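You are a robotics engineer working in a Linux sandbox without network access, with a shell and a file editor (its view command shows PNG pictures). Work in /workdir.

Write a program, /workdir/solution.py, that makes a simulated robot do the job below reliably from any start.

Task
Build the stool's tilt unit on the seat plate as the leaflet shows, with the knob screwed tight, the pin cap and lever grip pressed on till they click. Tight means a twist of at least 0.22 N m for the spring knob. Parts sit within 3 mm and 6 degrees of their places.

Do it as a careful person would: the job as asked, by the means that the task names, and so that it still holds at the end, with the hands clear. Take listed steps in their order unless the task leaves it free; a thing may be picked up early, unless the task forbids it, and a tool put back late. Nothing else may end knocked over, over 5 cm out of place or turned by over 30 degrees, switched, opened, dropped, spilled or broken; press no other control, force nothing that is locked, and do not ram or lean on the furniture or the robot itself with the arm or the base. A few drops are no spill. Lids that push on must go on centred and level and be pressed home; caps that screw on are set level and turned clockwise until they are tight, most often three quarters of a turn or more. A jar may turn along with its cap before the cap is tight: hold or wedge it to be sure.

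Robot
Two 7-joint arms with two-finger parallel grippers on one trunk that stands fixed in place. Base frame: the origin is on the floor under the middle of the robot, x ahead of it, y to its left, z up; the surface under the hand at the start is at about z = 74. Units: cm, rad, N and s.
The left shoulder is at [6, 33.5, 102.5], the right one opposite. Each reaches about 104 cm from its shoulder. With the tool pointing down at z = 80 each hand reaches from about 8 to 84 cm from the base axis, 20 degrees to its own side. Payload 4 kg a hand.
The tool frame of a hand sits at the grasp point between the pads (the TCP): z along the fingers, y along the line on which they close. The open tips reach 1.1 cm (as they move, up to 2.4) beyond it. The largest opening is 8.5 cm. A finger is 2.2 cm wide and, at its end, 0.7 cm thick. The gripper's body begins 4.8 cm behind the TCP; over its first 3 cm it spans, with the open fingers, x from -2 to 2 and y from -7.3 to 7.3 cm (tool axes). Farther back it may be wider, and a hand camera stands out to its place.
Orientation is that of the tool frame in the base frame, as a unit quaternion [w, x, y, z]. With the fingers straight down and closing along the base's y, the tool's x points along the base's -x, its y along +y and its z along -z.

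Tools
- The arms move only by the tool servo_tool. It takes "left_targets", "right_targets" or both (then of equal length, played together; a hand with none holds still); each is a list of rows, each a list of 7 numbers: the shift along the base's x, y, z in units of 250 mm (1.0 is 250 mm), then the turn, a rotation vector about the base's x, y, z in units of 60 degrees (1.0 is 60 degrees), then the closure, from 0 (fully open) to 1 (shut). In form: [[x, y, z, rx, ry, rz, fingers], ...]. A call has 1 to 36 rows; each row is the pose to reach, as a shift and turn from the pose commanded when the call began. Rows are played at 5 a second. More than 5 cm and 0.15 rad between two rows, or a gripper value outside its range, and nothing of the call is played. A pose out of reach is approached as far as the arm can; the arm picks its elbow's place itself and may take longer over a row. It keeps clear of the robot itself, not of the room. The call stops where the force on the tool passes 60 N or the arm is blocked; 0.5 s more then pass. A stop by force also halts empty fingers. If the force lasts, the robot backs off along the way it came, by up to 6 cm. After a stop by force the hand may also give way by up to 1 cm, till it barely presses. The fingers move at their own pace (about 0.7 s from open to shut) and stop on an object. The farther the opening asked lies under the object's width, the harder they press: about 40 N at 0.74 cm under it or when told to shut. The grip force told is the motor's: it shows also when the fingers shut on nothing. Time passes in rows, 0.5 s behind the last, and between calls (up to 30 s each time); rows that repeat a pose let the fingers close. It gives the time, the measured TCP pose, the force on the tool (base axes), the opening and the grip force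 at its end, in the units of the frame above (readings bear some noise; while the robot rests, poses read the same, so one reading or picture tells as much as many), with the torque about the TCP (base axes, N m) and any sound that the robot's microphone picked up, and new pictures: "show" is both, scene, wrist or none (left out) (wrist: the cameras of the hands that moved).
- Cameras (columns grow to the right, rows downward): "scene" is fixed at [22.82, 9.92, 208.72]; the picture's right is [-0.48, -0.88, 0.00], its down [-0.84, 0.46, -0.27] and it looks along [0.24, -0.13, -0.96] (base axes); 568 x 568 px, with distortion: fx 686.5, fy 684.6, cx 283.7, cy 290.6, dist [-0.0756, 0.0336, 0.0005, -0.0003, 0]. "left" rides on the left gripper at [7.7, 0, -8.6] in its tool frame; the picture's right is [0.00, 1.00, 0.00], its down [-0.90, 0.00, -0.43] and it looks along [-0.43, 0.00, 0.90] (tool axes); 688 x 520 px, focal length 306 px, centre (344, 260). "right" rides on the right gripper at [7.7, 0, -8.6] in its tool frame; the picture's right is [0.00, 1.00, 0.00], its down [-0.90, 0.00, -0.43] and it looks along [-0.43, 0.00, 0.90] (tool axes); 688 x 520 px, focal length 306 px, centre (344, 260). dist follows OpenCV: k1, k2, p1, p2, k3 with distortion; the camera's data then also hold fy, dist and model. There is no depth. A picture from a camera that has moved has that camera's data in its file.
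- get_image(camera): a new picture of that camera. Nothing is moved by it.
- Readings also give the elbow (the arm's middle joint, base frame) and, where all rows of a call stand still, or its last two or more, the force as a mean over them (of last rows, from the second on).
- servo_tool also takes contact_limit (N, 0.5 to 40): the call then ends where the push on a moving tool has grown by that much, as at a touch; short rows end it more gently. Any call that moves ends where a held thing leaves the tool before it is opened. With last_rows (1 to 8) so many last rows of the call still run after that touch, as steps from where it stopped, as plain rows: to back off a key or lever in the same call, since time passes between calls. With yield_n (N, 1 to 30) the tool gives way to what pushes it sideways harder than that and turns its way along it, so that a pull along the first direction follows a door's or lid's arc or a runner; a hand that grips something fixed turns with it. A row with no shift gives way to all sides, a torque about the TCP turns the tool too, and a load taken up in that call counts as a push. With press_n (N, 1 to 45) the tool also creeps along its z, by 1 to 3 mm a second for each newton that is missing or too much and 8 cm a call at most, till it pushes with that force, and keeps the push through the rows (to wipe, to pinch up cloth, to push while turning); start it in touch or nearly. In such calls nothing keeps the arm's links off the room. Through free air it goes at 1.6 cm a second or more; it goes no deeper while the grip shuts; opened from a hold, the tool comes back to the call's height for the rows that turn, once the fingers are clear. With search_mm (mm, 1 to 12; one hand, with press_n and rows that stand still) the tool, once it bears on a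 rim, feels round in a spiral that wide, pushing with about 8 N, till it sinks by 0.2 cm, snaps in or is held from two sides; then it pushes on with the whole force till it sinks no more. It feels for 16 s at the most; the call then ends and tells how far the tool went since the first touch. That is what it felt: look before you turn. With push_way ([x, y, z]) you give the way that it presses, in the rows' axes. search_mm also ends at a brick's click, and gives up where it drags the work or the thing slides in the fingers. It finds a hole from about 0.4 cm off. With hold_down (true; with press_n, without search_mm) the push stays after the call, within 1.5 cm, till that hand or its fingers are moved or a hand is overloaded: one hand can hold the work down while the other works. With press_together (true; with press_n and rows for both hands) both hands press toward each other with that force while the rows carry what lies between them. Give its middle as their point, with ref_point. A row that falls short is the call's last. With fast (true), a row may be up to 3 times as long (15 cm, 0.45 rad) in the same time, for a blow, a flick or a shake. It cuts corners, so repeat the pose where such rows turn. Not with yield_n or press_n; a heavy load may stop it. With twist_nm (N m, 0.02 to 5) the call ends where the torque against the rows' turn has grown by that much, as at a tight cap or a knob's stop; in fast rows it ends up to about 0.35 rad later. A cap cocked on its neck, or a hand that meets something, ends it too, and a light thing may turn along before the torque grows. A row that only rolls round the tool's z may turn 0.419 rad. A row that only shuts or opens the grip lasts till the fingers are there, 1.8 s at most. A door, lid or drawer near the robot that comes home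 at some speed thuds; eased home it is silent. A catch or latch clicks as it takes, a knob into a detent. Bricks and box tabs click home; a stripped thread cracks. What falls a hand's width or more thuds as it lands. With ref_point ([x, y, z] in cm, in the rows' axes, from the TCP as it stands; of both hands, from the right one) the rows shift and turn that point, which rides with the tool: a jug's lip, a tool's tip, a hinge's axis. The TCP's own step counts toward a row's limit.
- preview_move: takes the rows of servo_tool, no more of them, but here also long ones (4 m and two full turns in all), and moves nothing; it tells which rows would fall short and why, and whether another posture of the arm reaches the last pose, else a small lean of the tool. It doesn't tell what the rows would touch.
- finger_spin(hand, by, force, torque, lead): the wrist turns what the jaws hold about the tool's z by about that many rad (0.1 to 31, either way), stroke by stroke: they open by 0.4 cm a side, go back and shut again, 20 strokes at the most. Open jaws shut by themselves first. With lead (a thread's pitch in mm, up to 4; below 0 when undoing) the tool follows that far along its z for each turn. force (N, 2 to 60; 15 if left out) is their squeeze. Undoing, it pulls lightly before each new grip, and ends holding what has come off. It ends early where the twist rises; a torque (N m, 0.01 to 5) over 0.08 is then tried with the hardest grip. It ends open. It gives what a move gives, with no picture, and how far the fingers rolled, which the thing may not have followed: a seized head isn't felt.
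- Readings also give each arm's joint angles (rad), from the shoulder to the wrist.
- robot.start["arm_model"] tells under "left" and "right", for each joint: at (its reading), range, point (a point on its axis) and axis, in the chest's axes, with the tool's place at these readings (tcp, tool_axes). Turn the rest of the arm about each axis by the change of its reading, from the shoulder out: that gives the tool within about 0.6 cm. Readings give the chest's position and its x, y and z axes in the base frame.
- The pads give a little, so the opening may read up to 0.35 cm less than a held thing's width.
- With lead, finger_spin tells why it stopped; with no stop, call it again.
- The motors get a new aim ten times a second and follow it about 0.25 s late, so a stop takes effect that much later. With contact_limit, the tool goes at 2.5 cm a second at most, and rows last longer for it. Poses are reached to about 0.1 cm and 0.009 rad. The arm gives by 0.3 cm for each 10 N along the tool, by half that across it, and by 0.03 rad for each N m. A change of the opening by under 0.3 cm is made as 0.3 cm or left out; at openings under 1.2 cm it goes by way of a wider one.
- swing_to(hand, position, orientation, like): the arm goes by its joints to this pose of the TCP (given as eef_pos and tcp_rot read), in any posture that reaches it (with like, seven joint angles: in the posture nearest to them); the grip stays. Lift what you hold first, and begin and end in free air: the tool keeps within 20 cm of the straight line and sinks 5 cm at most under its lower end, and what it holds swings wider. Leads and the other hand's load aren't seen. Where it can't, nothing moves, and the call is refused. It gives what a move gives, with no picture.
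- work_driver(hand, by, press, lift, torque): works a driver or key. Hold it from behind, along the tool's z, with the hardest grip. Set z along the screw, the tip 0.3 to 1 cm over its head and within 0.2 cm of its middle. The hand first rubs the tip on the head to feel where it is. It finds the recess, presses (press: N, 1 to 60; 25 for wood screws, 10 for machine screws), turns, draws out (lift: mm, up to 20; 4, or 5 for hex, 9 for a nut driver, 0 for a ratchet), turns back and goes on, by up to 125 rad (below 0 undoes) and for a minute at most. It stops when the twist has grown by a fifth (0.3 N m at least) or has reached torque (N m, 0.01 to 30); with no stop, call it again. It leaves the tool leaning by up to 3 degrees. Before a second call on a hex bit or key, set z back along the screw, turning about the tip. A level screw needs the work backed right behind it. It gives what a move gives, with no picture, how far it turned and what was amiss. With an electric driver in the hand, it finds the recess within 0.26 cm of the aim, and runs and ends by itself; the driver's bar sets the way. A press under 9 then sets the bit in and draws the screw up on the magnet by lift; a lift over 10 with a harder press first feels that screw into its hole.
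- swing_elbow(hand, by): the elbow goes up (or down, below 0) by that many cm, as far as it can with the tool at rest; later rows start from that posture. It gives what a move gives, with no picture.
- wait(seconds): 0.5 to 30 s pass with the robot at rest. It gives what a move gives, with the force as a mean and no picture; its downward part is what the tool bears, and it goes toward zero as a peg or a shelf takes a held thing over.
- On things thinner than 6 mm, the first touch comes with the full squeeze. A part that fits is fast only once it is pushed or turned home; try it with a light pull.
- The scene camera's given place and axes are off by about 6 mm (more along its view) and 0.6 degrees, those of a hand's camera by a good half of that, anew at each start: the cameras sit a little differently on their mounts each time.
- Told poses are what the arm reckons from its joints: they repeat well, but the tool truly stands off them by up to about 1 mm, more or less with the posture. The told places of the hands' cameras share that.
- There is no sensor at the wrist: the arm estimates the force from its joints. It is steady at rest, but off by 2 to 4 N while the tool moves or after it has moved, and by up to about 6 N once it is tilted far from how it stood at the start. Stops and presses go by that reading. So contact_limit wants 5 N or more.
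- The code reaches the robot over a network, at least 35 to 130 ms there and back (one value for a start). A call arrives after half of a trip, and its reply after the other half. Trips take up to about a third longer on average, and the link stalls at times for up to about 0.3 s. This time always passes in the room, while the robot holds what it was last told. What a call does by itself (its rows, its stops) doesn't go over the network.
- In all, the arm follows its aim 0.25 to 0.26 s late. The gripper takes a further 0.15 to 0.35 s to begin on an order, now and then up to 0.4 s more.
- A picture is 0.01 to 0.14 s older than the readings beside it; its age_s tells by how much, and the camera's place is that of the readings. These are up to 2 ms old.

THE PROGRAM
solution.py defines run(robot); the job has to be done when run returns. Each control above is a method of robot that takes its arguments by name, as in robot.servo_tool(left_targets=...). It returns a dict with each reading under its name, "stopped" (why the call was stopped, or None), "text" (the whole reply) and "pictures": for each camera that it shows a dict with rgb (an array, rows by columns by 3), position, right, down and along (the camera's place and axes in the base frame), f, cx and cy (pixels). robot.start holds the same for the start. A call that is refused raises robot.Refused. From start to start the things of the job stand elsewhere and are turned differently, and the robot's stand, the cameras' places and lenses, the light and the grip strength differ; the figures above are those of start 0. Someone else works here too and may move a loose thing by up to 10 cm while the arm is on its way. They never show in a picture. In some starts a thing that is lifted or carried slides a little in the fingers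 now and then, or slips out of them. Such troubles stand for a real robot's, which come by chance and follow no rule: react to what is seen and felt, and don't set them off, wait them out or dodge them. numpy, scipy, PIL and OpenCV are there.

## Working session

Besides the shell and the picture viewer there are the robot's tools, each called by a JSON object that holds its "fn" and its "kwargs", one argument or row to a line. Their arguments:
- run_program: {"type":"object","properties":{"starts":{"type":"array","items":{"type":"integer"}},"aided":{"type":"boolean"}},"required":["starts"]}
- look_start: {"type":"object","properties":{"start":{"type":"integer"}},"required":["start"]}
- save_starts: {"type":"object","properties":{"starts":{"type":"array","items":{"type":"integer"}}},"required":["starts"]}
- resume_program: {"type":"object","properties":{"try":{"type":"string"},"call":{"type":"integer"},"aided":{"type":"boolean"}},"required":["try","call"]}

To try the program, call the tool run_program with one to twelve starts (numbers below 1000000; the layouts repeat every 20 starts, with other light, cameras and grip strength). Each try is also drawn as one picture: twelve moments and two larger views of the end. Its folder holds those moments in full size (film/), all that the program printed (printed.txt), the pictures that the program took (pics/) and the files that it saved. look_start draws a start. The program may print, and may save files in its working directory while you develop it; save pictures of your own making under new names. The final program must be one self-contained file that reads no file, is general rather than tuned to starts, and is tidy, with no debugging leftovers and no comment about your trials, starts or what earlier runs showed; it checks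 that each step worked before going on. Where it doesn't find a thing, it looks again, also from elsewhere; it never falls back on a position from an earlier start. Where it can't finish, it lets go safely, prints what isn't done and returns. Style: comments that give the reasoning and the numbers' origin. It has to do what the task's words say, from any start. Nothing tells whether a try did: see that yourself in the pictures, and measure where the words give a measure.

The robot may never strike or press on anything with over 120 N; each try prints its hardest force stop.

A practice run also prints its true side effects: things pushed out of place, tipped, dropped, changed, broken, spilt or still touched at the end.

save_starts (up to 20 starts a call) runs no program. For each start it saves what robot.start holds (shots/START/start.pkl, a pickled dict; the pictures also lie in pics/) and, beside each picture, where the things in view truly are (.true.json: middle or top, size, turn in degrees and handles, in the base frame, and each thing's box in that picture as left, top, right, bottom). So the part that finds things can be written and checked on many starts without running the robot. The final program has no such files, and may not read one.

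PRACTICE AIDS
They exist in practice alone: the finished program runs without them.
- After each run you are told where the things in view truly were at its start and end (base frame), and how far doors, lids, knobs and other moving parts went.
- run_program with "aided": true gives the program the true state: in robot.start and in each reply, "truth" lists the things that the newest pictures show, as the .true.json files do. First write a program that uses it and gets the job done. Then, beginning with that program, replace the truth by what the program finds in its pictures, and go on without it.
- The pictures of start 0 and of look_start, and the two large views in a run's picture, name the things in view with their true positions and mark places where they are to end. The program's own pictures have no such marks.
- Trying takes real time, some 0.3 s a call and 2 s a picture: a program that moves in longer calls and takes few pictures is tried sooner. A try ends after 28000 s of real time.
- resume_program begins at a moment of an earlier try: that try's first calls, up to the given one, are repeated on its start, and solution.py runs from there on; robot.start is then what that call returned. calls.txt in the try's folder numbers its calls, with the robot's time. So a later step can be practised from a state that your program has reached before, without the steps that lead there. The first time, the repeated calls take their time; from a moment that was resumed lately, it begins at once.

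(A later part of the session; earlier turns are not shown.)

View /workdir/pics/a.png

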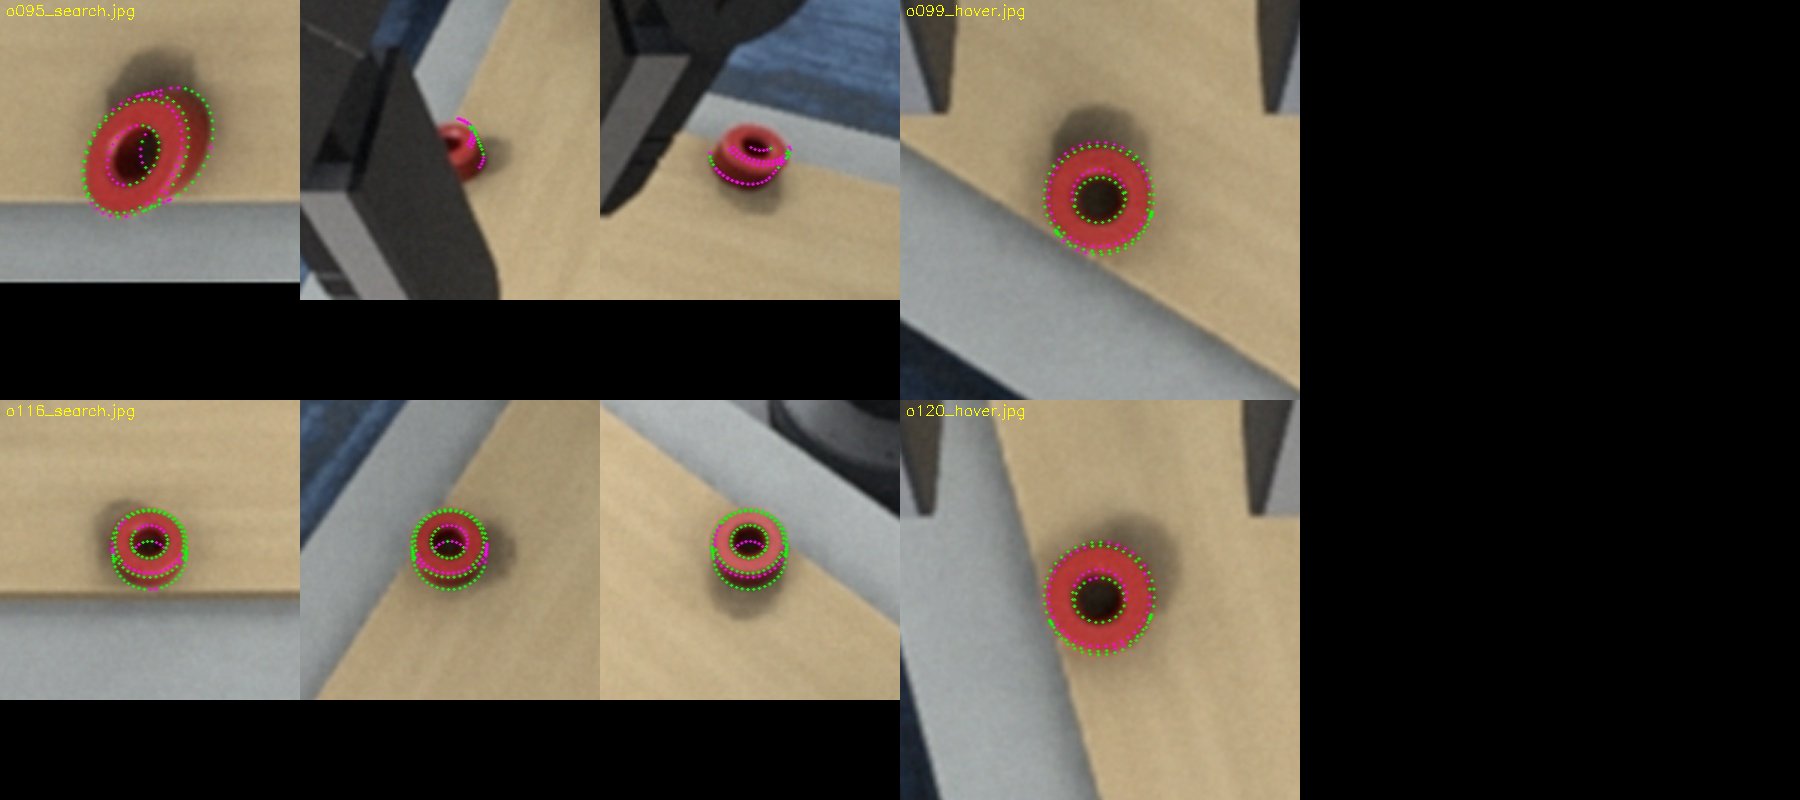

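```bash
cd /workdir; grep -v found runs/012_start1/notes.txt 2>/dev/null | cut -c1-170 | head -30 || true; grep -v found runs/012_start1/printed.txt | cut -c1-170 | head -30; grep -c "left the tool" runs/026*/log.txt; grep "^##.*left the tool" runs/026*/log.txt | cut -c1-170
```

```text
[41 112s] plan stop left 1.74 [-0.85  0.    2.17] [ 0.5   0.   -0.87] 
[46 143s] hover stop [ 0.04  0.06 -0.02] 0.75 <o046>
[49 151s] grip 1.72 1.98 17.8 [-0.8  1.1  2.4] 
[53 160s] sight stop cam [-0.03 -0.12  0.01] in hand [-0.07 -0.    0.01] [0.04 0.25 0.02] (0.58, 54.78) <o053>
[56 174s] in 0.01 [1.  1.  7.1] None 
[59 180s] placed stop [0.01 0.01 0.08] 0.08 (0.8, 34.42) <o059>
[59 182s] plan stop left 1.09 [-0.38  0.    2.17] [ 0.17  0.   -0.98] 
[63 188s] hover stop [ 0.1   0.06 -0.  ] 0.77 <o063>
[66 194s] grip 1.72 1.98 17.7 [0.2 2.5 3.5] 
[70 203s] sight stop cam [ 0.03 -0.06  0.04] in hand [-0.18 -0.    0.1 ] [-0.04  1.97 -0.01] (0.62, 49.41) <o070>
[72 209s] in 0.49 [-0.1  2.7  4.2] stopped in row 6 (left hand): the force on the tool changed by as much as was asked; the commanded pose now lies on the row's line, as 
[73 222s] search -0.14 [-0.04  0.14 -0.14] t: 177.2
left_eef_pos: [71.29, 1.96, 78.05]
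left_tcp_rot: [0.035, 0.864, -0.499, 0.062]
left_wrist_force: [0.1, 0.6, 1.9]
left_mean force: [-1.65, 2.58, 10.44]
left_moment: [-0.12, 0.13, -0.07]
left_g 
[74 224s] in -0.14 [-0.5  1.   3.3] None 
[77 229s] placed stop [-0.    0.08  0.05] 2.16 (0.78, 65.46) <o077>
[77 229s] plan stop left 1.11 [-0.38  0.    2.17] [ 0.17  0.   -0.98] 
[81 235s] hover stop [-0.02 -0.    0.  ] 0.75 <o081>
[84 241s] grip 1.76 1.98 17.7 [1.3 0.9 1.7] 
[88 253s] sight stop cam [0.02 0.02 0.02] in hand [-0.14  0.01  0.12] [0.01 0.41 0.  ] (0.58, 52.79) <o088>
[90 258s] in 0.48 [-1.9  1.2  3.2] stopped in row 6 (left hand): the force on the tool changed by as much as was asked; the commanded pose now lies on the row's line, as 
[91 307s] search -0.18 [ 0.18  0.81 -0.18] t: 218.9
left_eef_pos: [71.51, 5.59, 77.96]
left_tcp_rot: [0.053, 0.793, -0.602, 0.071]
left_wrist_force: [0.9, -2.3, 8.3]
left_mean force: [-1.62, 1.13, 9.61]
runs/026_start40/log.txt:8
runs/026_start42/log.txt:6
runs/026_start45/log.txt:8
runs/026_start40/log.txt:## 50 servo_tool {'left_targets': '3 rows to [0.0, 0.0, 0.0, 0.0, 0.0, 0.0, 0.79]'} stopped=stopped in row 3 (left hand): the held thing left the
runs/026_start40/log.txt:## 71 servo_tool {'left_targets': '3 rows to [0.0, 0.0, 0.0, 0.0, 0.0, 0.0, 0.79]'} stopped=stopped in row 3 (left hand): the held thing left the
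runs/026_start40/log.txt:## 113 servo_tool {'left_targets': '3 rows to [0.0, 0.0, 0.0, 0.0, 0.0, 0.0, 0.79]'} stopped=stopped in row 3 (left hand): the held thing left th
runs/026_start40/log.txt:## 136 servo_tool {'left_targets': '3 rows to [0.0, 0.0, 0.0, 0.0, 0.0, 0.0, 0.79]'} stopped=stopped in row 3 (left hand): the held thing left th
runs/026_start42/log.txt:## 75 servo_tool {'left_targets': '3 rows to [0.0, 0.0, 0.0, 0.0, 0.0, 0.0, 0.79]'} stopped=stopped in row 3 (left hand): the held thing left the
runs/026_start42/log.txt:## 76 servo_tool {'left_targets': '3 rows to [0.0, 0.0, 1.5, 0.0, 0.0, 0.0, 0.79]'} stopped=stopped in row 3 (left hand): the held thing left the
runs/026_start42/log.txt:## 143 servo_tool {'right_targets': '3 rows to [0.0, 0.0, 0.0, 0.0, 0.0, 0.0, 0.79]'} stopped=stopped in row 3 (right hand): the held thing left 
runs/026_start45/log.txt:## 50 servo_tool {'left_targets': '3 rows to [0.0, 0.0, 0.0, 0.0, 0.0, 0.0, 0.79]'} stopped=stopped in row 3 (left hand): the held thing left the
runs/026_start45/log.txt:## 51 servo_tool {'left_targets': '3 rows to [0.0, 0.0, 1.5, 0.0, 0.0, 0.0, 0.79]'} stopped=stopped in row 3 (left hand): the held thing left the
runs/026_start45/log.txt:## 100 servo_tool {'left_targets': '3 rows to [0.0, 0.0, 0.0, 0.0, 0.0, 0.0, 0.79]'} stopped=stopped in row 3 (left hand): the held thing left th
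runs/026_start45/log.txt:## 140 servo_tool {'left_targets': '18 rows to [2.87, -17.66, 8.91, 0.53, -0.51, 0.45, 0.51]'} stopped=stopped in row 8 (left hand): the held thi
```

```bash
cd /workdir && ls && ls src dev && wc -l src/*.py && cat dev/build.sh && cat solution.py && cat dev/full.py
```

```text
dev
pics
runs
shots
solution.py
src
start0
t1.py
t10.py
t11.py
t12.py
t13.py
t14.py
t15.py
t2.py
t3.py
t4.py
t5.py
t6.py
t7.py
t8.py
t8all.sh
t9.py
tab.py
tab2.py
dev:
__pycache__
base.py
build.sh
eng.py
fix0.pkl
fix6.pkl
full.py
geo.py
kin.py
main.py
mont.py
rec.py
slides.py
sum.sh
tools.py

src:
a_shapes.py
b_arm.py
c_view.py
d_find.py
e_plan.py
g_job.py
  265 src/a_shapes.py
  188 src/b_arm.py
  154 src/c_view.py
  261 src/d_find.py
  279 src/e_plan.py
  499 src/g_job.py
 1646 total
#!/bin/bash
cd /workdir; cat src/[a-z]_*.py > dev/main.py
import sys; sys.path.insert(0,'/workdir/dev')
import full
def run(robot): full.go(robot)
import sys,traceback; sys.path.insert(0,'/workdir/dev')
import main as M, rec
from main import *
def go(robot,n0=0,state=None,first=0,last=13):
    d=rec.Dev(M,robot,n0)
    try:
        job=d.load(state) if state else Job(d.rec)
        try:
            if not state: job.take_stock()
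            for k in range(first,last):
                d.save(job,f'_step{k}'); d.note('== STEP',k,STEPS[k])
                job.build(*job.place(k))
            d.note('ALL DONE')
        except (Trouble,robot.Refused) as t:
            d.note('GAVE UP',t); job.free_hands()
        for arm in job.arms.values(): job.park(arm)
    except Exception: d.note('CRASH',traceback.format_exc()[-900:])
```

```bash
cd /workdir && cat src/a_shapes.py src/b_arm.py
```

```text
"""Builds the stool's tilt unit on the seat plate, in the leaflet's order.

Every part is found by fitting its outline to the hand cameras' pictures. Just before a part goes
in, one picture shows both it and the plate, so that the errors of arm and camera mount cancel;
the last millimetre is left to touch. Lengths are in cm, poses are 4 x 4 matrices in the base frame.
"""
import itertools
import re

import cv2
import numpy as np
from scipy.spatial import ConvexHull, cKDTree
from scipy.spatial.transform import Rotation

inv, norm, rad = np.linalg.inv, np.linalg.norm, np.radians
EX, EY, UP = np.eye(3)
HANDS = ("left", "right")
SIDE = {"left": 1, "right": -1}
OTHER = {"left": "right", "right": "left"}


class Trouble(Exception):
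    """A step did not work out; the text says what was seen or felt."""


# ---------------------------------------------------------------- geometry

def unit(v):
    v = np.asarray(v, float)
    return v / np.maximum(norm(v, axis=-1, keepdims=True), 1e-12)


def turn(vector):
    return Rotation.from_rotvec(vector).as_matrix()


def rotvec(R):
    return Rotation.from_matrix(R).as_rotvec()


def pose(p=(0, 0, 0), R=np.eye(3)):
    T = np.eye(4)
    T[:3, :3], T[:3, 3] = R, p
    return T


def twist(x):
    return pose(x[:3], turn(x[3:]))


def apply(T, X):
    return np.asarray(X) @ T[:3, :3].T + T[:3, 3]


def shifted(T, by):
    return pose(T[:3, 3] + by, T[:3, :3])


def angle(a, b):
    return np.degrees(np.arccos(np.clip(unit(a) @ unit(b), -1, 1)))


def swing(a, b):
    """The smallest rotation that takes direction a to direction b."""
    axis = np.cross(a, b)
    if norm(axis) < 1e-9:
        axis = np.cross(a, EX if abs(a[0]) < 0.9 else EY)
    return turn(unit(axis) * rad(angle(a, b)))


def lattice(*ranges):
    return np.stack(np.meshgrid(*ranges, indexing="ij"), -1).reshape(-1, len(ranges))


def step(x, low, high):
    """Rises from 0 at low to 1 at high."""
    return np.clip((x - low) / (high - low), 0, 1)


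class Piece:
    """A solid or a hole round its own z: a profile of (radius, z), drawn out by `half` to a box."""

    def __init__(self, radius, z0, z1, bevel=(0, 0), at=(0, 0, 0), R=np.eye(3), half=(0, 0),
                 hole=False, foot=True):
        low = [(radius - bevel[0], z0)] if bevel[0] else []
        high = [(radius - bevel[1], z1)] if bevel[1] else []
        self.profile = np.array(low + [(radius, z0 + bevel[0]), (radius, z1 - bevel[1])] + high)
        self.T, self.back = pose(at, R), inv(pose(at, R))
        self.half, self.hole = np.array(half, float), hole
        self.foot = foot  # whether the lowest rim shows as an edge of its own
        self.box = np.array([[*(-self.half - radius), z0], [*(self.half + radius), z1]])

    def contains(self, X):
        """Solids count as 0.2 mm thinner, so that no edge is hidden by its own face."""
        Y, skin = apply(self.back, X), -0.02 if self.hole else 0.02
        r = norm(np.maximum(abs(Y[..., :2]) - self.half, 0), axis=-1)
        limit = np.interp(Y[..., 2], self.profile[:, 1], self.profile[:, 0]) - skin
        return (Y[..., 2] > self.box[0, 2] + skin) & (Y[..., 2] < self.box[1, 2] - skin) & (r <= limit)

    def faces(self):
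        """Points on the outside of a box."""
        pitch = max(0.6, self.half.max() / 18)
        X = lattice(*[np.linspace(a, b, int((b - a) / pitch) + 2) for a, b in self.box.T])
        return apply(self.T, X[((X == self.box[0]) | (X == self.box[1])).any(1) & self.half.any()])

    def edges(self):
        """Rows of point, tangent, the normals of the faces on both sides, length, and sharpness."""
        radius, pitch = self.profile[:, 0].max(), 0.15
        n = 8 if radius < 0.1 else 24 if radius < 0.7 else 40
        phi = (np.arange(n) + 0.5) * 2 * np.pi / n
        ray = lambda a: np.c_[np.cos(a), np.sin(a)]
        corner = np.sign(ray(phi)) * self.half
        outward, centre, straight = [ray(phi)], [corner], [np.zeros(n)]
        for k, sign in itertools.product((0, 1), (1, -1)):
            count = int(np.ceil(2 * self.half[k] / pitch))
            d = np.zeros((count, 2))
            d[:, 1 - k] = sign
            c = d * self.half
            c[:, k] = ((np.arange(count) + 0.5) * 2 / max(count, 1) - 1) * self.half[k]
            outward.append(d), centre.append(c), straight.append(np.full(count, pitch))
        d, c, straight = map(np.concatenate, (outward, centre, straight))
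        slope = np.diff(self.profile, axis=0)
        faces = np.vstack([[0, -1], unit(slope[:, ::-1] * [1, -1]) * (-1 if self.hole else 1), [0, 1]])
        spin = lambda d, face: np.c_[d * face[0], np.full(len(d), face[1])]
        rows = []
        for i, (r, z) in list(enumerate(self.profile))[0 if self.foot else 1:]:
            one = np.ones(len(d))
            rows.append(np.c_[c + d * r, z * one, -d[:, 1], d[:, 0], 0 * one, spin(d, faces[i]),
                              spin(d, faces[i + 1]), np.where(straight, straight, 2 * np.pi * r / n),
                              (1 - faces[i] @ faces[i + 1]) * one])
        for i in range(0 if self.hole else len(slope)):
            count, one = int(round(slope[i, 1] / pitch)), np.ones(n)
            for k in range(count):
                r, z = self.profile[i] + slope[i] * (k + 0.5) / count
                rows.append(np.c_[corner + ray(phi) * r, z * one, spin(ray(phi), unit(slope[i])),
                                  spin(ray(phi - np.pi / n), faces[i + 1]),
                                  spin(ray(phi + np.pi / n), faces[i + 1]), pitch * one, 0 * one])
        E = np.vstack(rows)
        E[:, :12] = (E[:, :12].reshape(-1, 3) @ self.T[:3, :3].T).reshape(-1, 12)
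        E[:, :3] += self.T[:3, 3]
        return E


class Shape:
    """Solids with holes in them, as edges for the cameras and as a cloud of points for the hands."""

    def __init__(self, *pieces):
        self.solids = [p for p in pieces if not p.hole]
        self.holes = [p for p in pieces if p.hole]
        self.E = np.vstack([p.edges() for p in pieces])
        self.radius, self.sketches = norm(self.E[:, :3], axis=1).max(), {}
        X = np.vstack([self.E[:, :3]] + [p.faces() for p in self.solids])
        self.cloud = X[np.unique((X / 0.25).round(), axis=0, return_index=True)[1]]

    def blocks(self, X, ways):
        """Which of the rays from the points X along `ways` run through the shape."""
        hit = np.zeros(len(X), bool)
        for solid in self.solids:
            d = ways @ solid.T[:3, :3]
            t = (solid.box[:, None] - apply(solid.back, X)) / np.where(abs(d) < 1e-9, 1e-9, d)
            near, far = np.maximum(t.min(0).max(1), 0.08), t.max(0).min(1)
            i = np.flatnonzero((near < far) & ~hit)
            if len(i):
                t = np.linspace(near[i], far[i], 26 if self.holes else 8, axis=1)[:, 1:-1, None]
                P = X[i, None] + ways[i, None] * t
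                inside = solid.contains(P)
                for hole in self.holes:
                    inside &= ~hole.contains(P)
                hit[i] = inside.any(1)
        return hit

    def outline(self, eye):
        """The edges seen from eye, and for each whether it is a contour (else it is a crease)."""
        sight = eye - self.E[:, :3]
        a, b = (np.einsum("ij,ij->i", sight, self.E[:, k:k + 3]) > 0 for k in (6, 9))
        i = np.flatnonzero((a != b) | (a & b & (self.E[:, 13] > 0.25)))
        i = i[~self.blocks(self.E[i, :3], unit(sight[i]))]
        return self.E[i], (a != b)[i]

    def sketch(self, eye):
        """A coarse outline, kept for like views: 48 points with tangents, their shares, and points inside."""
        key = tuple((unit(eye) * 8).round())
        if key not in self.sketches:
            way = unit(key)
            E, contour = self.outline(25 * way)
            share = np.cumsum(E[:, 12] * norm(np.cross(E[:, 3:6], way), axis=1) * np.where(contour, 1, 0.5))
            E = E[np.searchsorted(share, (np.arange(48) + 0.5) / 48 * share[-1])]
            side = unit(np.cross(way, [0.3, 0.5, 0.8]))
            X = (E[:, None, :3] + 0.25 * np.array([side, -side, np.cross(way, side), np.cross(side, way)])).reshape(-1, 3)
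            X = X[self.blocks(X - 20 * way, np.tile(way, (len(X), 1)))]
            self.sketches[key] = E[:, :6], np.full(48, 1 / 48), X[::len(X) // 24 + 1] if len(X) else np.zeros((1, 3))
        return self.sketches[key]


class Body:
    """A shape at a pose. `slack` says how well the pose is known: cm and rad along and about `axes`."""

    def __init__(self, shape, T, slack=(0.001,) * 6, axes=np.eye(3)):
        self.shape, self.T, self.slack, self.axes = shape, T.copy(), np.array(slack, float), axes
        self.riders = []  # the bodies that move along with it

    def move_to(self, T):
        for body in self.riders:
            body.T = T @ inv(self.T) @ body.T
        self.T = T.copy()

    def hides(self, X, eye):
        return self.shape.blocks(apply(inv(self.T), X), unit(eye - X) @ self.T[:3, :3])

    def fills(self, X):
        return np.any([solid.contains(apply(inv(self.T), X)) for solid in self.shape.solids], axis=0)

    def cloud(self):
        return apply(self.T, self.shape.cloud)


# ---------------------------------------------------------------- the kit
# All sizes were measured on the parts with the calibrated hand cameras, to about 0.02 cm. The plate's
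# frame lies under its middle, on the board: x points to the leaflet and y to the left.

ALONG_Y = turn([-np.pi / 2, 0, 0])  # lays a part's own z along y
SHEET, STUD_X, STUD_TOP, PEG_X, PEG_Y, PEG_TOP = 0.3, -6.5, 10.8, 6.6, 1.48, 1.12
PIVOT_Z, LUG_Y, LUG_TOP = 2.8, 3.03, 4.67
POCKET_X, LEVER_X = 4.3, 7.3  # from the housing's middle
BOARD = np.array([[-19, -31], [41, 31]])  # its corners; it is 0.9 thick
BOARD_THICK = 0.9

PLATE = Shape(
    Piece(1.6, 0, SHEET, half=(8.4, 6.39), foot=False),
    Piece(0.39, SHEET, STUD_TOP, (0, 0.19), (STUD_X, 0, 0), foot=False),
    *[Piece(0.35, 0, SHEET, at=(8.01 * i, 6.2 * j, 0), hole=True, foot=False) for i in (1, -1) for j in (1, -1)],
    *[piece for j in (1, -1) for piece in (
        Piece(0.39, SHEET, PEG_TOP, (0, 0.12), (PEG_X, PEG_Y * j, 0), foot=False),
        Piece(0.03, SHEET, 4.3, at=(0, 2.85 * j, 0), half=(1.78, 0.15), foot=False),
        Piece(0.03, 4.3, LUG_TOP, at=(0, 2.99 * j, 0), half=(1.78, 0.01), foot=False),
        Piece(0.535, -0.18, 0.18, at=(0, 2.85 * j, PIVOT_Z + 0.03), R=ALONG_Y, hole=True))])

LEAFLET = Shape(Piece(0.1, -0.6, 30.2, at=(20.3, 0, 0.4), R=turn([0, rad(30), 0]), half=(0.2, 21.3)))

# Each part's frame lies in its middle. Its z points up in the finished unit, or left for those that lie.
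SHAPES = {
    "stop": Shape(Piece(0.99, -0.5, 0.5, (0.08, 0.08)), Piece(0.48, -0.5, 0.5, hole=True)),
    "housing": Shape(Piece(0.52, -1.5, 1.5, half=(7.98, 2.08)),
                     Piece(0.44, -1.5, 1.5, at=(-6, 0, 0), hole=True),
                     Piece(1.73, -0.9, 1.5, at=(POCKET_X, 0, 0), hole=True, foot=False),
                     Piece(0.53, -2.6, 2.6, at=(0.5, 0, 0), R=ALONG_Y, hole=True),
                     Piece(0.44, -1.7, 2.6, at=(LEVER_X, 0, 0), R=ALONG_Y.T, hole=True, foot=False)),
    "pin": Shape(Piece(0.495, -4.3, 3.1, (0.19, 0)), Piece(0.89, 3.1, 4.3, (0.05, 0.05))),
    "cap": Shape(Piece(0.89, -0.8, 0.8, (0.28, 0)), Piece(0.53, -0.4, 0.8, hole=True, foot=False)),
    "sleeve": Shape(Piece(1.7, -2, 2, (0.15, 0.15)), Piece(1.4, -2, 2, hole=True)),
    "seat": Shape(Piece(1.89, -0.7, 0.1, (0.05, 0.05)), Piece(0.99, 0.1, 0.7, (0, 0.06), foot=False),
                  Piece(0.44, -0.7, 0.7, hole=True)),
    "spring": Shape(Piece(1.52, -2, 1.8, (0.3, 0.1)), Piece(1.1, -2, 1.8, hole=True, foot=False)),
    "disc": Shape(Piece(1.79, -0.15, 0.15), Piece(0.46, -0.15, 0.15, hole=True)),
    "knob": Shape(Piece(2.18, -1.3, 0.65, (0.05, 0.1)), Piece(1.98, 0.65, 1.3, (0, 0.35), foot=False),
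                  Piece(0.45, -0.6, 1.3, R=turn([np.pi, 0, 0]), hole=True, foot=False)),
    "rod": Shape(Piece(0.29, -7, 7, (0.06, 0.06)), Piece(0.63, 2.42, 2.8)),  # of its 0.39, the rest mirrors the wood
    "grip": Shape(Piece(0.88, -2.1, 2.1, (0.29, 0.06)), Piece(0.5, 0, 2.1, hole=True, foot=False)),
}


class Part(Body):
    def __init__(self, kind, T, slack=(0.001,) * 6):
        super().__init__(SHAPES[kind], T, slack)
        self.kind, self.doubtful = kind, False  # doubtful: it has to be looked for before it is taken


# ---------------------------------------------------------------- arms and hands
# Link lengths follow from robot.start["arm_model"]; the small offsets between the axes are left out,
# since the model serves only to choose poses and postures.

SHOULDER, UPPER_ARM, FOREARM, WRIST = np.array([6, 33.5, 102.5]), 42.1, 31.45, 30.95
POINTING_DOWN = np.diag([-1.0, 1, -1])
OPEN = 8.5
CAMERA = pose([7.68, 0, -8.56], turn([0, -rad(25.5), 0]) @ turn([0, 0, np.pi / 2]))  # in the tool frame


def aimed(yaw, lean_x=0, lean_y=0):
    """A tool that points down, is turned by yaw and leans its tips toward +x and +y (degrees)."""
    return turn(rad([lean_y, -lean_x, 0])) @ turn([0, 0, rad(yaw)]) @ POINTING_DOWN


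def mirrored(hand, T):
    M = np.diag([1, SIDE[hand], 1, 1])
    return M @ T @ M


def tool_at(hand, q):
    R, p = np.eye(3), SHOULDER
    for roll, bend, length in ((-q[0], q[1], UPPER_ARM), (q[2], q[3], FOREARM), (q[4], q[5], WRIST)):
        R = R @ turn(roll * UP) @ turn(bend * EY)
        p = p + length * R[:, 2]
    return mirrored(hand, pose(p, R @ turn((q[6] + np.pi) * UP)))


def posture(hand, T):
    """The best elbow-up joint angles for a tool pose, and their strain: under 1 is easy, over 6 too hard."""
    T = mirrored(hand, T)
    z = T[:3, 2]
    wrist = T[:3, 3] - WRIST * z - SHOULDER
    reach = norm(wrist)
    if not 30 < reach < UPPER_ARM + FOREARM - 0.1:
        return None, np.inf
    w = wrist / reach
    out = unit(np.cross(UP, w))
    swivel = rad(np.arange(0, 61, 10))[:, None]
    c = (UPPER_ARM ** 2 + reach ** 2 - FOREARM ** 2) / (2 * UPPER_ARM * reach)
    upper = c * w + np.sqrt(1 - c * c) * (np.cos(swivel) * np.cross(w, out) + np.sin(swivel) * out)
    fore = (wrist - UPPER_ARM * upper) / FOREARM
    a2, a4, a6 = unit(np.cross(UP, upper)), unit(np.cross(upper, fore)), unit(np.cross(fore, z))
    about = lambda axis, a, b: np.arctan2((np.cross(a, b) * axis).sum(-1), (a * b).sum(-1))
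    q = np.c_[-np.arctan2(upper[:, 1], upper[:, 0]), np.arccos(upper[:, 2]), about(upper, a2, a4),
              about(a4, upper, fore), about(fore, a4, a6), about(a6, fore, z), about(z, a6, -T[:3, 1])]
    # Joints 4, 6 and 7 end at 2.53, 2.04 and 3.05; a straight elbow or wrist is singular.
    excess = np.c_[(abs(q[:, 6]) - 2.6) / 0.17, (0.65 - q[:, 5]) / 0.15, (q[:, 5] - 1.7) / 0.12,
                   (0.7 - q[:, 3]) / 0.2, (q[:, 3] - 2.1) / 0.15, (abs(q[:, 4]) - 1.5) / 0.4]
    strain = (np.maximum(excess, 0) ** 2).sum(1) + (swivel[:, 0] - 0.4) ** 2
    return q[strain.argmin()], strain.min()


def within_reach(hand, T, reach=70.5):
    """The pose, leant about the TCP till the wrist is near enough to the shoulder for a bent elbow."""
    for _ in range(40):
        wrist = T[:3, 3] - WRIST * T[:3, 2] - SHOULDER * [1, SIDE[hand], 1]
        if norm(wrist) > reach:
            T = pose(T[:3, 3], turn(rad(1.5) * unit(np.cross(T[:3, 2], wrist))) @ T[:3, :3])
    return T


def between(A, B, pace):
    """Poses from A (left out) straight to B, at most `pace` cm and 0.11 rad apart."""
    shift, spin = B[:3, 3] - A[:3, 3], rotvec(B[:3, :3] @ A[:3, :3].T)
    n = int(max(norm(shift) / pace, norm(spin) / 0.11)) + 1
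    return [pose(A[:3, 3] + shift * k / n, turn(spin * k / n) @ A[:3, :3]) for k in range(1, n + 1)]


def fingertip(width):
    """How far the tips reach beyond the TCP: they swing on 5.7 cm links, from 1.1 to 2.4."""
    return 1.1 + np.sqrt(5.7 ** 2 - (width / 2 - 0.6) ** 2) - np.sqrt(5.7 ** 2 - (OPEN / 2 - 0.6) ** 2)


class Gripper:
    """The hand at one opening, as convex blocks in the tool frame, measured with the other hand's camera."""
    known = {}

    def __init__(self, width):
        t, y = fingertip(width), width / 2
        slab = lambda x0, x1, outline: np.array([(x, a, b) for x in (x0, x1) for a, b in outline])
        box = lambda x0, x1, y, z0, z1: slab(x0, x1, [(-y, z0), (-y, z1), (y, z0), (y, z1)])
        finger = [slab(-1.1, 1.1, [(y, t), (y + 0.75, t), (y + 1.35, t - 0.75), (y + 1.35, t - 3.8), (y, t - 3.8)]),
                  slab(-1.9, 1.9, [(y + 0.3, t - 4), (y + 1.5, t - 4), (2.1, -8.5), (0.7, -8.5)]),
                  slab(-1.5, 1.5, [(y + 1, t - 4), (y + 3.3, t - 4.7), (7.1, -7.2), (6.8, -8.4), (3, -9)])]
        pairs = [block * [1, side, 1] for block in finger for side in (1, -1)]
        self.blocks = pairs + [slab(-1.5, 1.5, [(-4.2, -8.4), (-1.4, -4.8), (1.4, -4.8), (4.2, -8.4)]),  # palm
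                               box(-5.7, -3, 1.8, -12.3, -8.4), box(3, 10, 1.8, -13, -8.3),  # plug, camera
                               box(-3.9, 3.9, 3.9, -35, -10), box(3, 8.3, 4.8, -16.5, -13)]  # wrist
        self.planes = [np.unique(ConvexHull(b).equations.round(6), axis=0) for b in self.blocks]
        self.margins = [0.2] * 2 + [0.55] * 9  # to keep from other things; 0.1 less straight ahead
        self.corners = np.vstack(self.blocks)
        self.lift = np.repeat(self.margins, [len(b) for b in self.blocks]) - 0.1

    @classmethod
    def at(cls, width):
        width = round(float(width), 1)
        if width not in cls.known:
            cls.known[width] = cls(width)
        return cls.known[width]

    def hides(self, X, eye, margin):
        """Which points (tool frame) lie behind the fingers or the palm, grown by margin, as seen from eye."""
        hidden = np.zeros(len(X), bool)
        for planes in self.planes[:7]:
            a, b = (P @ planes[:, :3].T + planes[:, 3] - margin for P in (eye, X))
            t = a / np.where(abs(a - b) < 1e-9, 1e-9, a - b)
            hidden |= np.where(b < a, t, 0).max(1).clip(0) < np.where(b < a, 1, t).min(1).clip(None, 1)
        return hidden

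    def touches(self, X, margin):
        X = X[((X > self.corners.min(0) - margin) & (X < self.corners.max(0) + margin)).all(1)]
        return any(((X @ planes[:, :3].T + planes[:, 3]).max(1) < margin).any() for planes in self.planes)

    def room(self, X):
        """How far the hand can go on along its z till one of the points (tool frame) is within its margin."""
        room, X = 9.0, X[(abs(X[:, 0] - 2.2) < 8.7) & (abs(X[:, 1]) < 8.5) & (X[:, 2] < 7)]
        for block, planes, margin in zip(self.blocks, self.planes, self.margins):
            P = X[((X[:, :2] > block[:, :2].min(0) - margin) & (X[:, :2] < block[:, :2].max(0) + margin)).all(1)]
            if len(P):
                slope = np.where(abs(planes[:, 2]) < 1e-6, 1e-6, planes[:, 2])
                t = (P @ planes[:, :3].T + planes[:, 3] - margin + 0.1 * slope ** 2) / slope
                enter, leave = t[:, slope > 0].max(1), t[:, slope < 0].min(1)
                room = enter[enter < leave].min(initial=room)
        return room


class Arm:
    """One arm's moves. It remembers the pose last commanded, since the rows count from there."""

    def __init__(self, robot, hand):
        self.robot, self.hand, self.snapped = robot, hand, False
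        self.read(robot.start)
        self.aim, self.asked = self.T, self.width
        self.mount = np.zeros(6)  # how the camera truly sits, as a twist from where it is told to sit
        self.parked = False
        self.steadying = None  # while it holds the unit for the other hand: the way in which it bears on it
        self.held = self.in_hand = None  # the part in the fingers, and its pose in the tool frame
        self.taken_at = None  # the tool's pose where it took that part

    def read(self, reply):
        w, x, y, z = reply[self.hand + "_tcp_rot"]
        self.T = pose(reply[self.hand + "_eef_pos"], Rotation.from_quat([x, y, z, w]).as_matrix())
        self.q = np.array(reply[self.hand + "_joint angles"])
        self.width = reply[self.hand + "_gripper_width"]
        self.force = np.array(reply[self.hand + "_wrist_force"])
        self.gripping = reply[self.hand + "_grasp_force"] > 1 and self.width > 0.4
        self.snapped |= bool(re.search("heard:.*(snap|click)", reply.get("text", "")))
        self.reply = reply
        return reply

    def rows(self, poses):
        closure = float(np.clip(1 - self.asked / OPEN, 0, 1))
        return [[*((T[:3, 3] - self.aim[:3, 3]) / 25).tolist(),
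                 *(rotvec(T[:3, :3] @ self.aim[:3, :3].T) / rad(60)).tolist(), closure] for T in poses]

    def play(self, poses, **options):
        """Runs through the poses; returns why it was stopped, or None."""
        for first in range(0, len(poses), 18):  # 18 rows turn by less than half a turn
            part = poses[first:first + 18]
            self.read(self.robot.servo_tool(**{self.hand + "_targets": self.rows(part)}, **options))
            astray = norm(self.T[:3, 3] - part[-1][:3, 3]) > 0.6
            self.aim = self.T if self.reply["stopped"] or astray or "press_n" in options else part[-1]
            if self.held and not self.gripping:
                raise Trouble(f"the {self.held.kind} slipped out of the fingers")
            if self.reply["stopped"]:
                break
        return self.reply["stopped"]

    def line(self, T, pace=3.0, rest=0, **options):
        """Straight to T, at `pace` cm a row, then `rest` rows at a stand."""
        return self.play(between(self.aim, T, pace) + [T] * rest, **options)

    def nudge(self, by, pace=3.0, **options):
        return self.line(shifted(self.aim, by), pace, **options)

    def grip(self, width):
        self.asked = width
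        self.play([self.aim] * 3)

    def swing_to(self, T):
        q, _ = posture(self.hand, T)
        x, y, z, w = Rotation.from_matrix(T[:3, :3]).as_quat().tolist()
        self.read(self.robot.swing_to(hand=self.hand, position=T[:3, 3].tolist(), orientation=[w, x, y, z],
                                      like=q.tolist()))
        self.aim = self.T if self.reply["stopped"] else T
```

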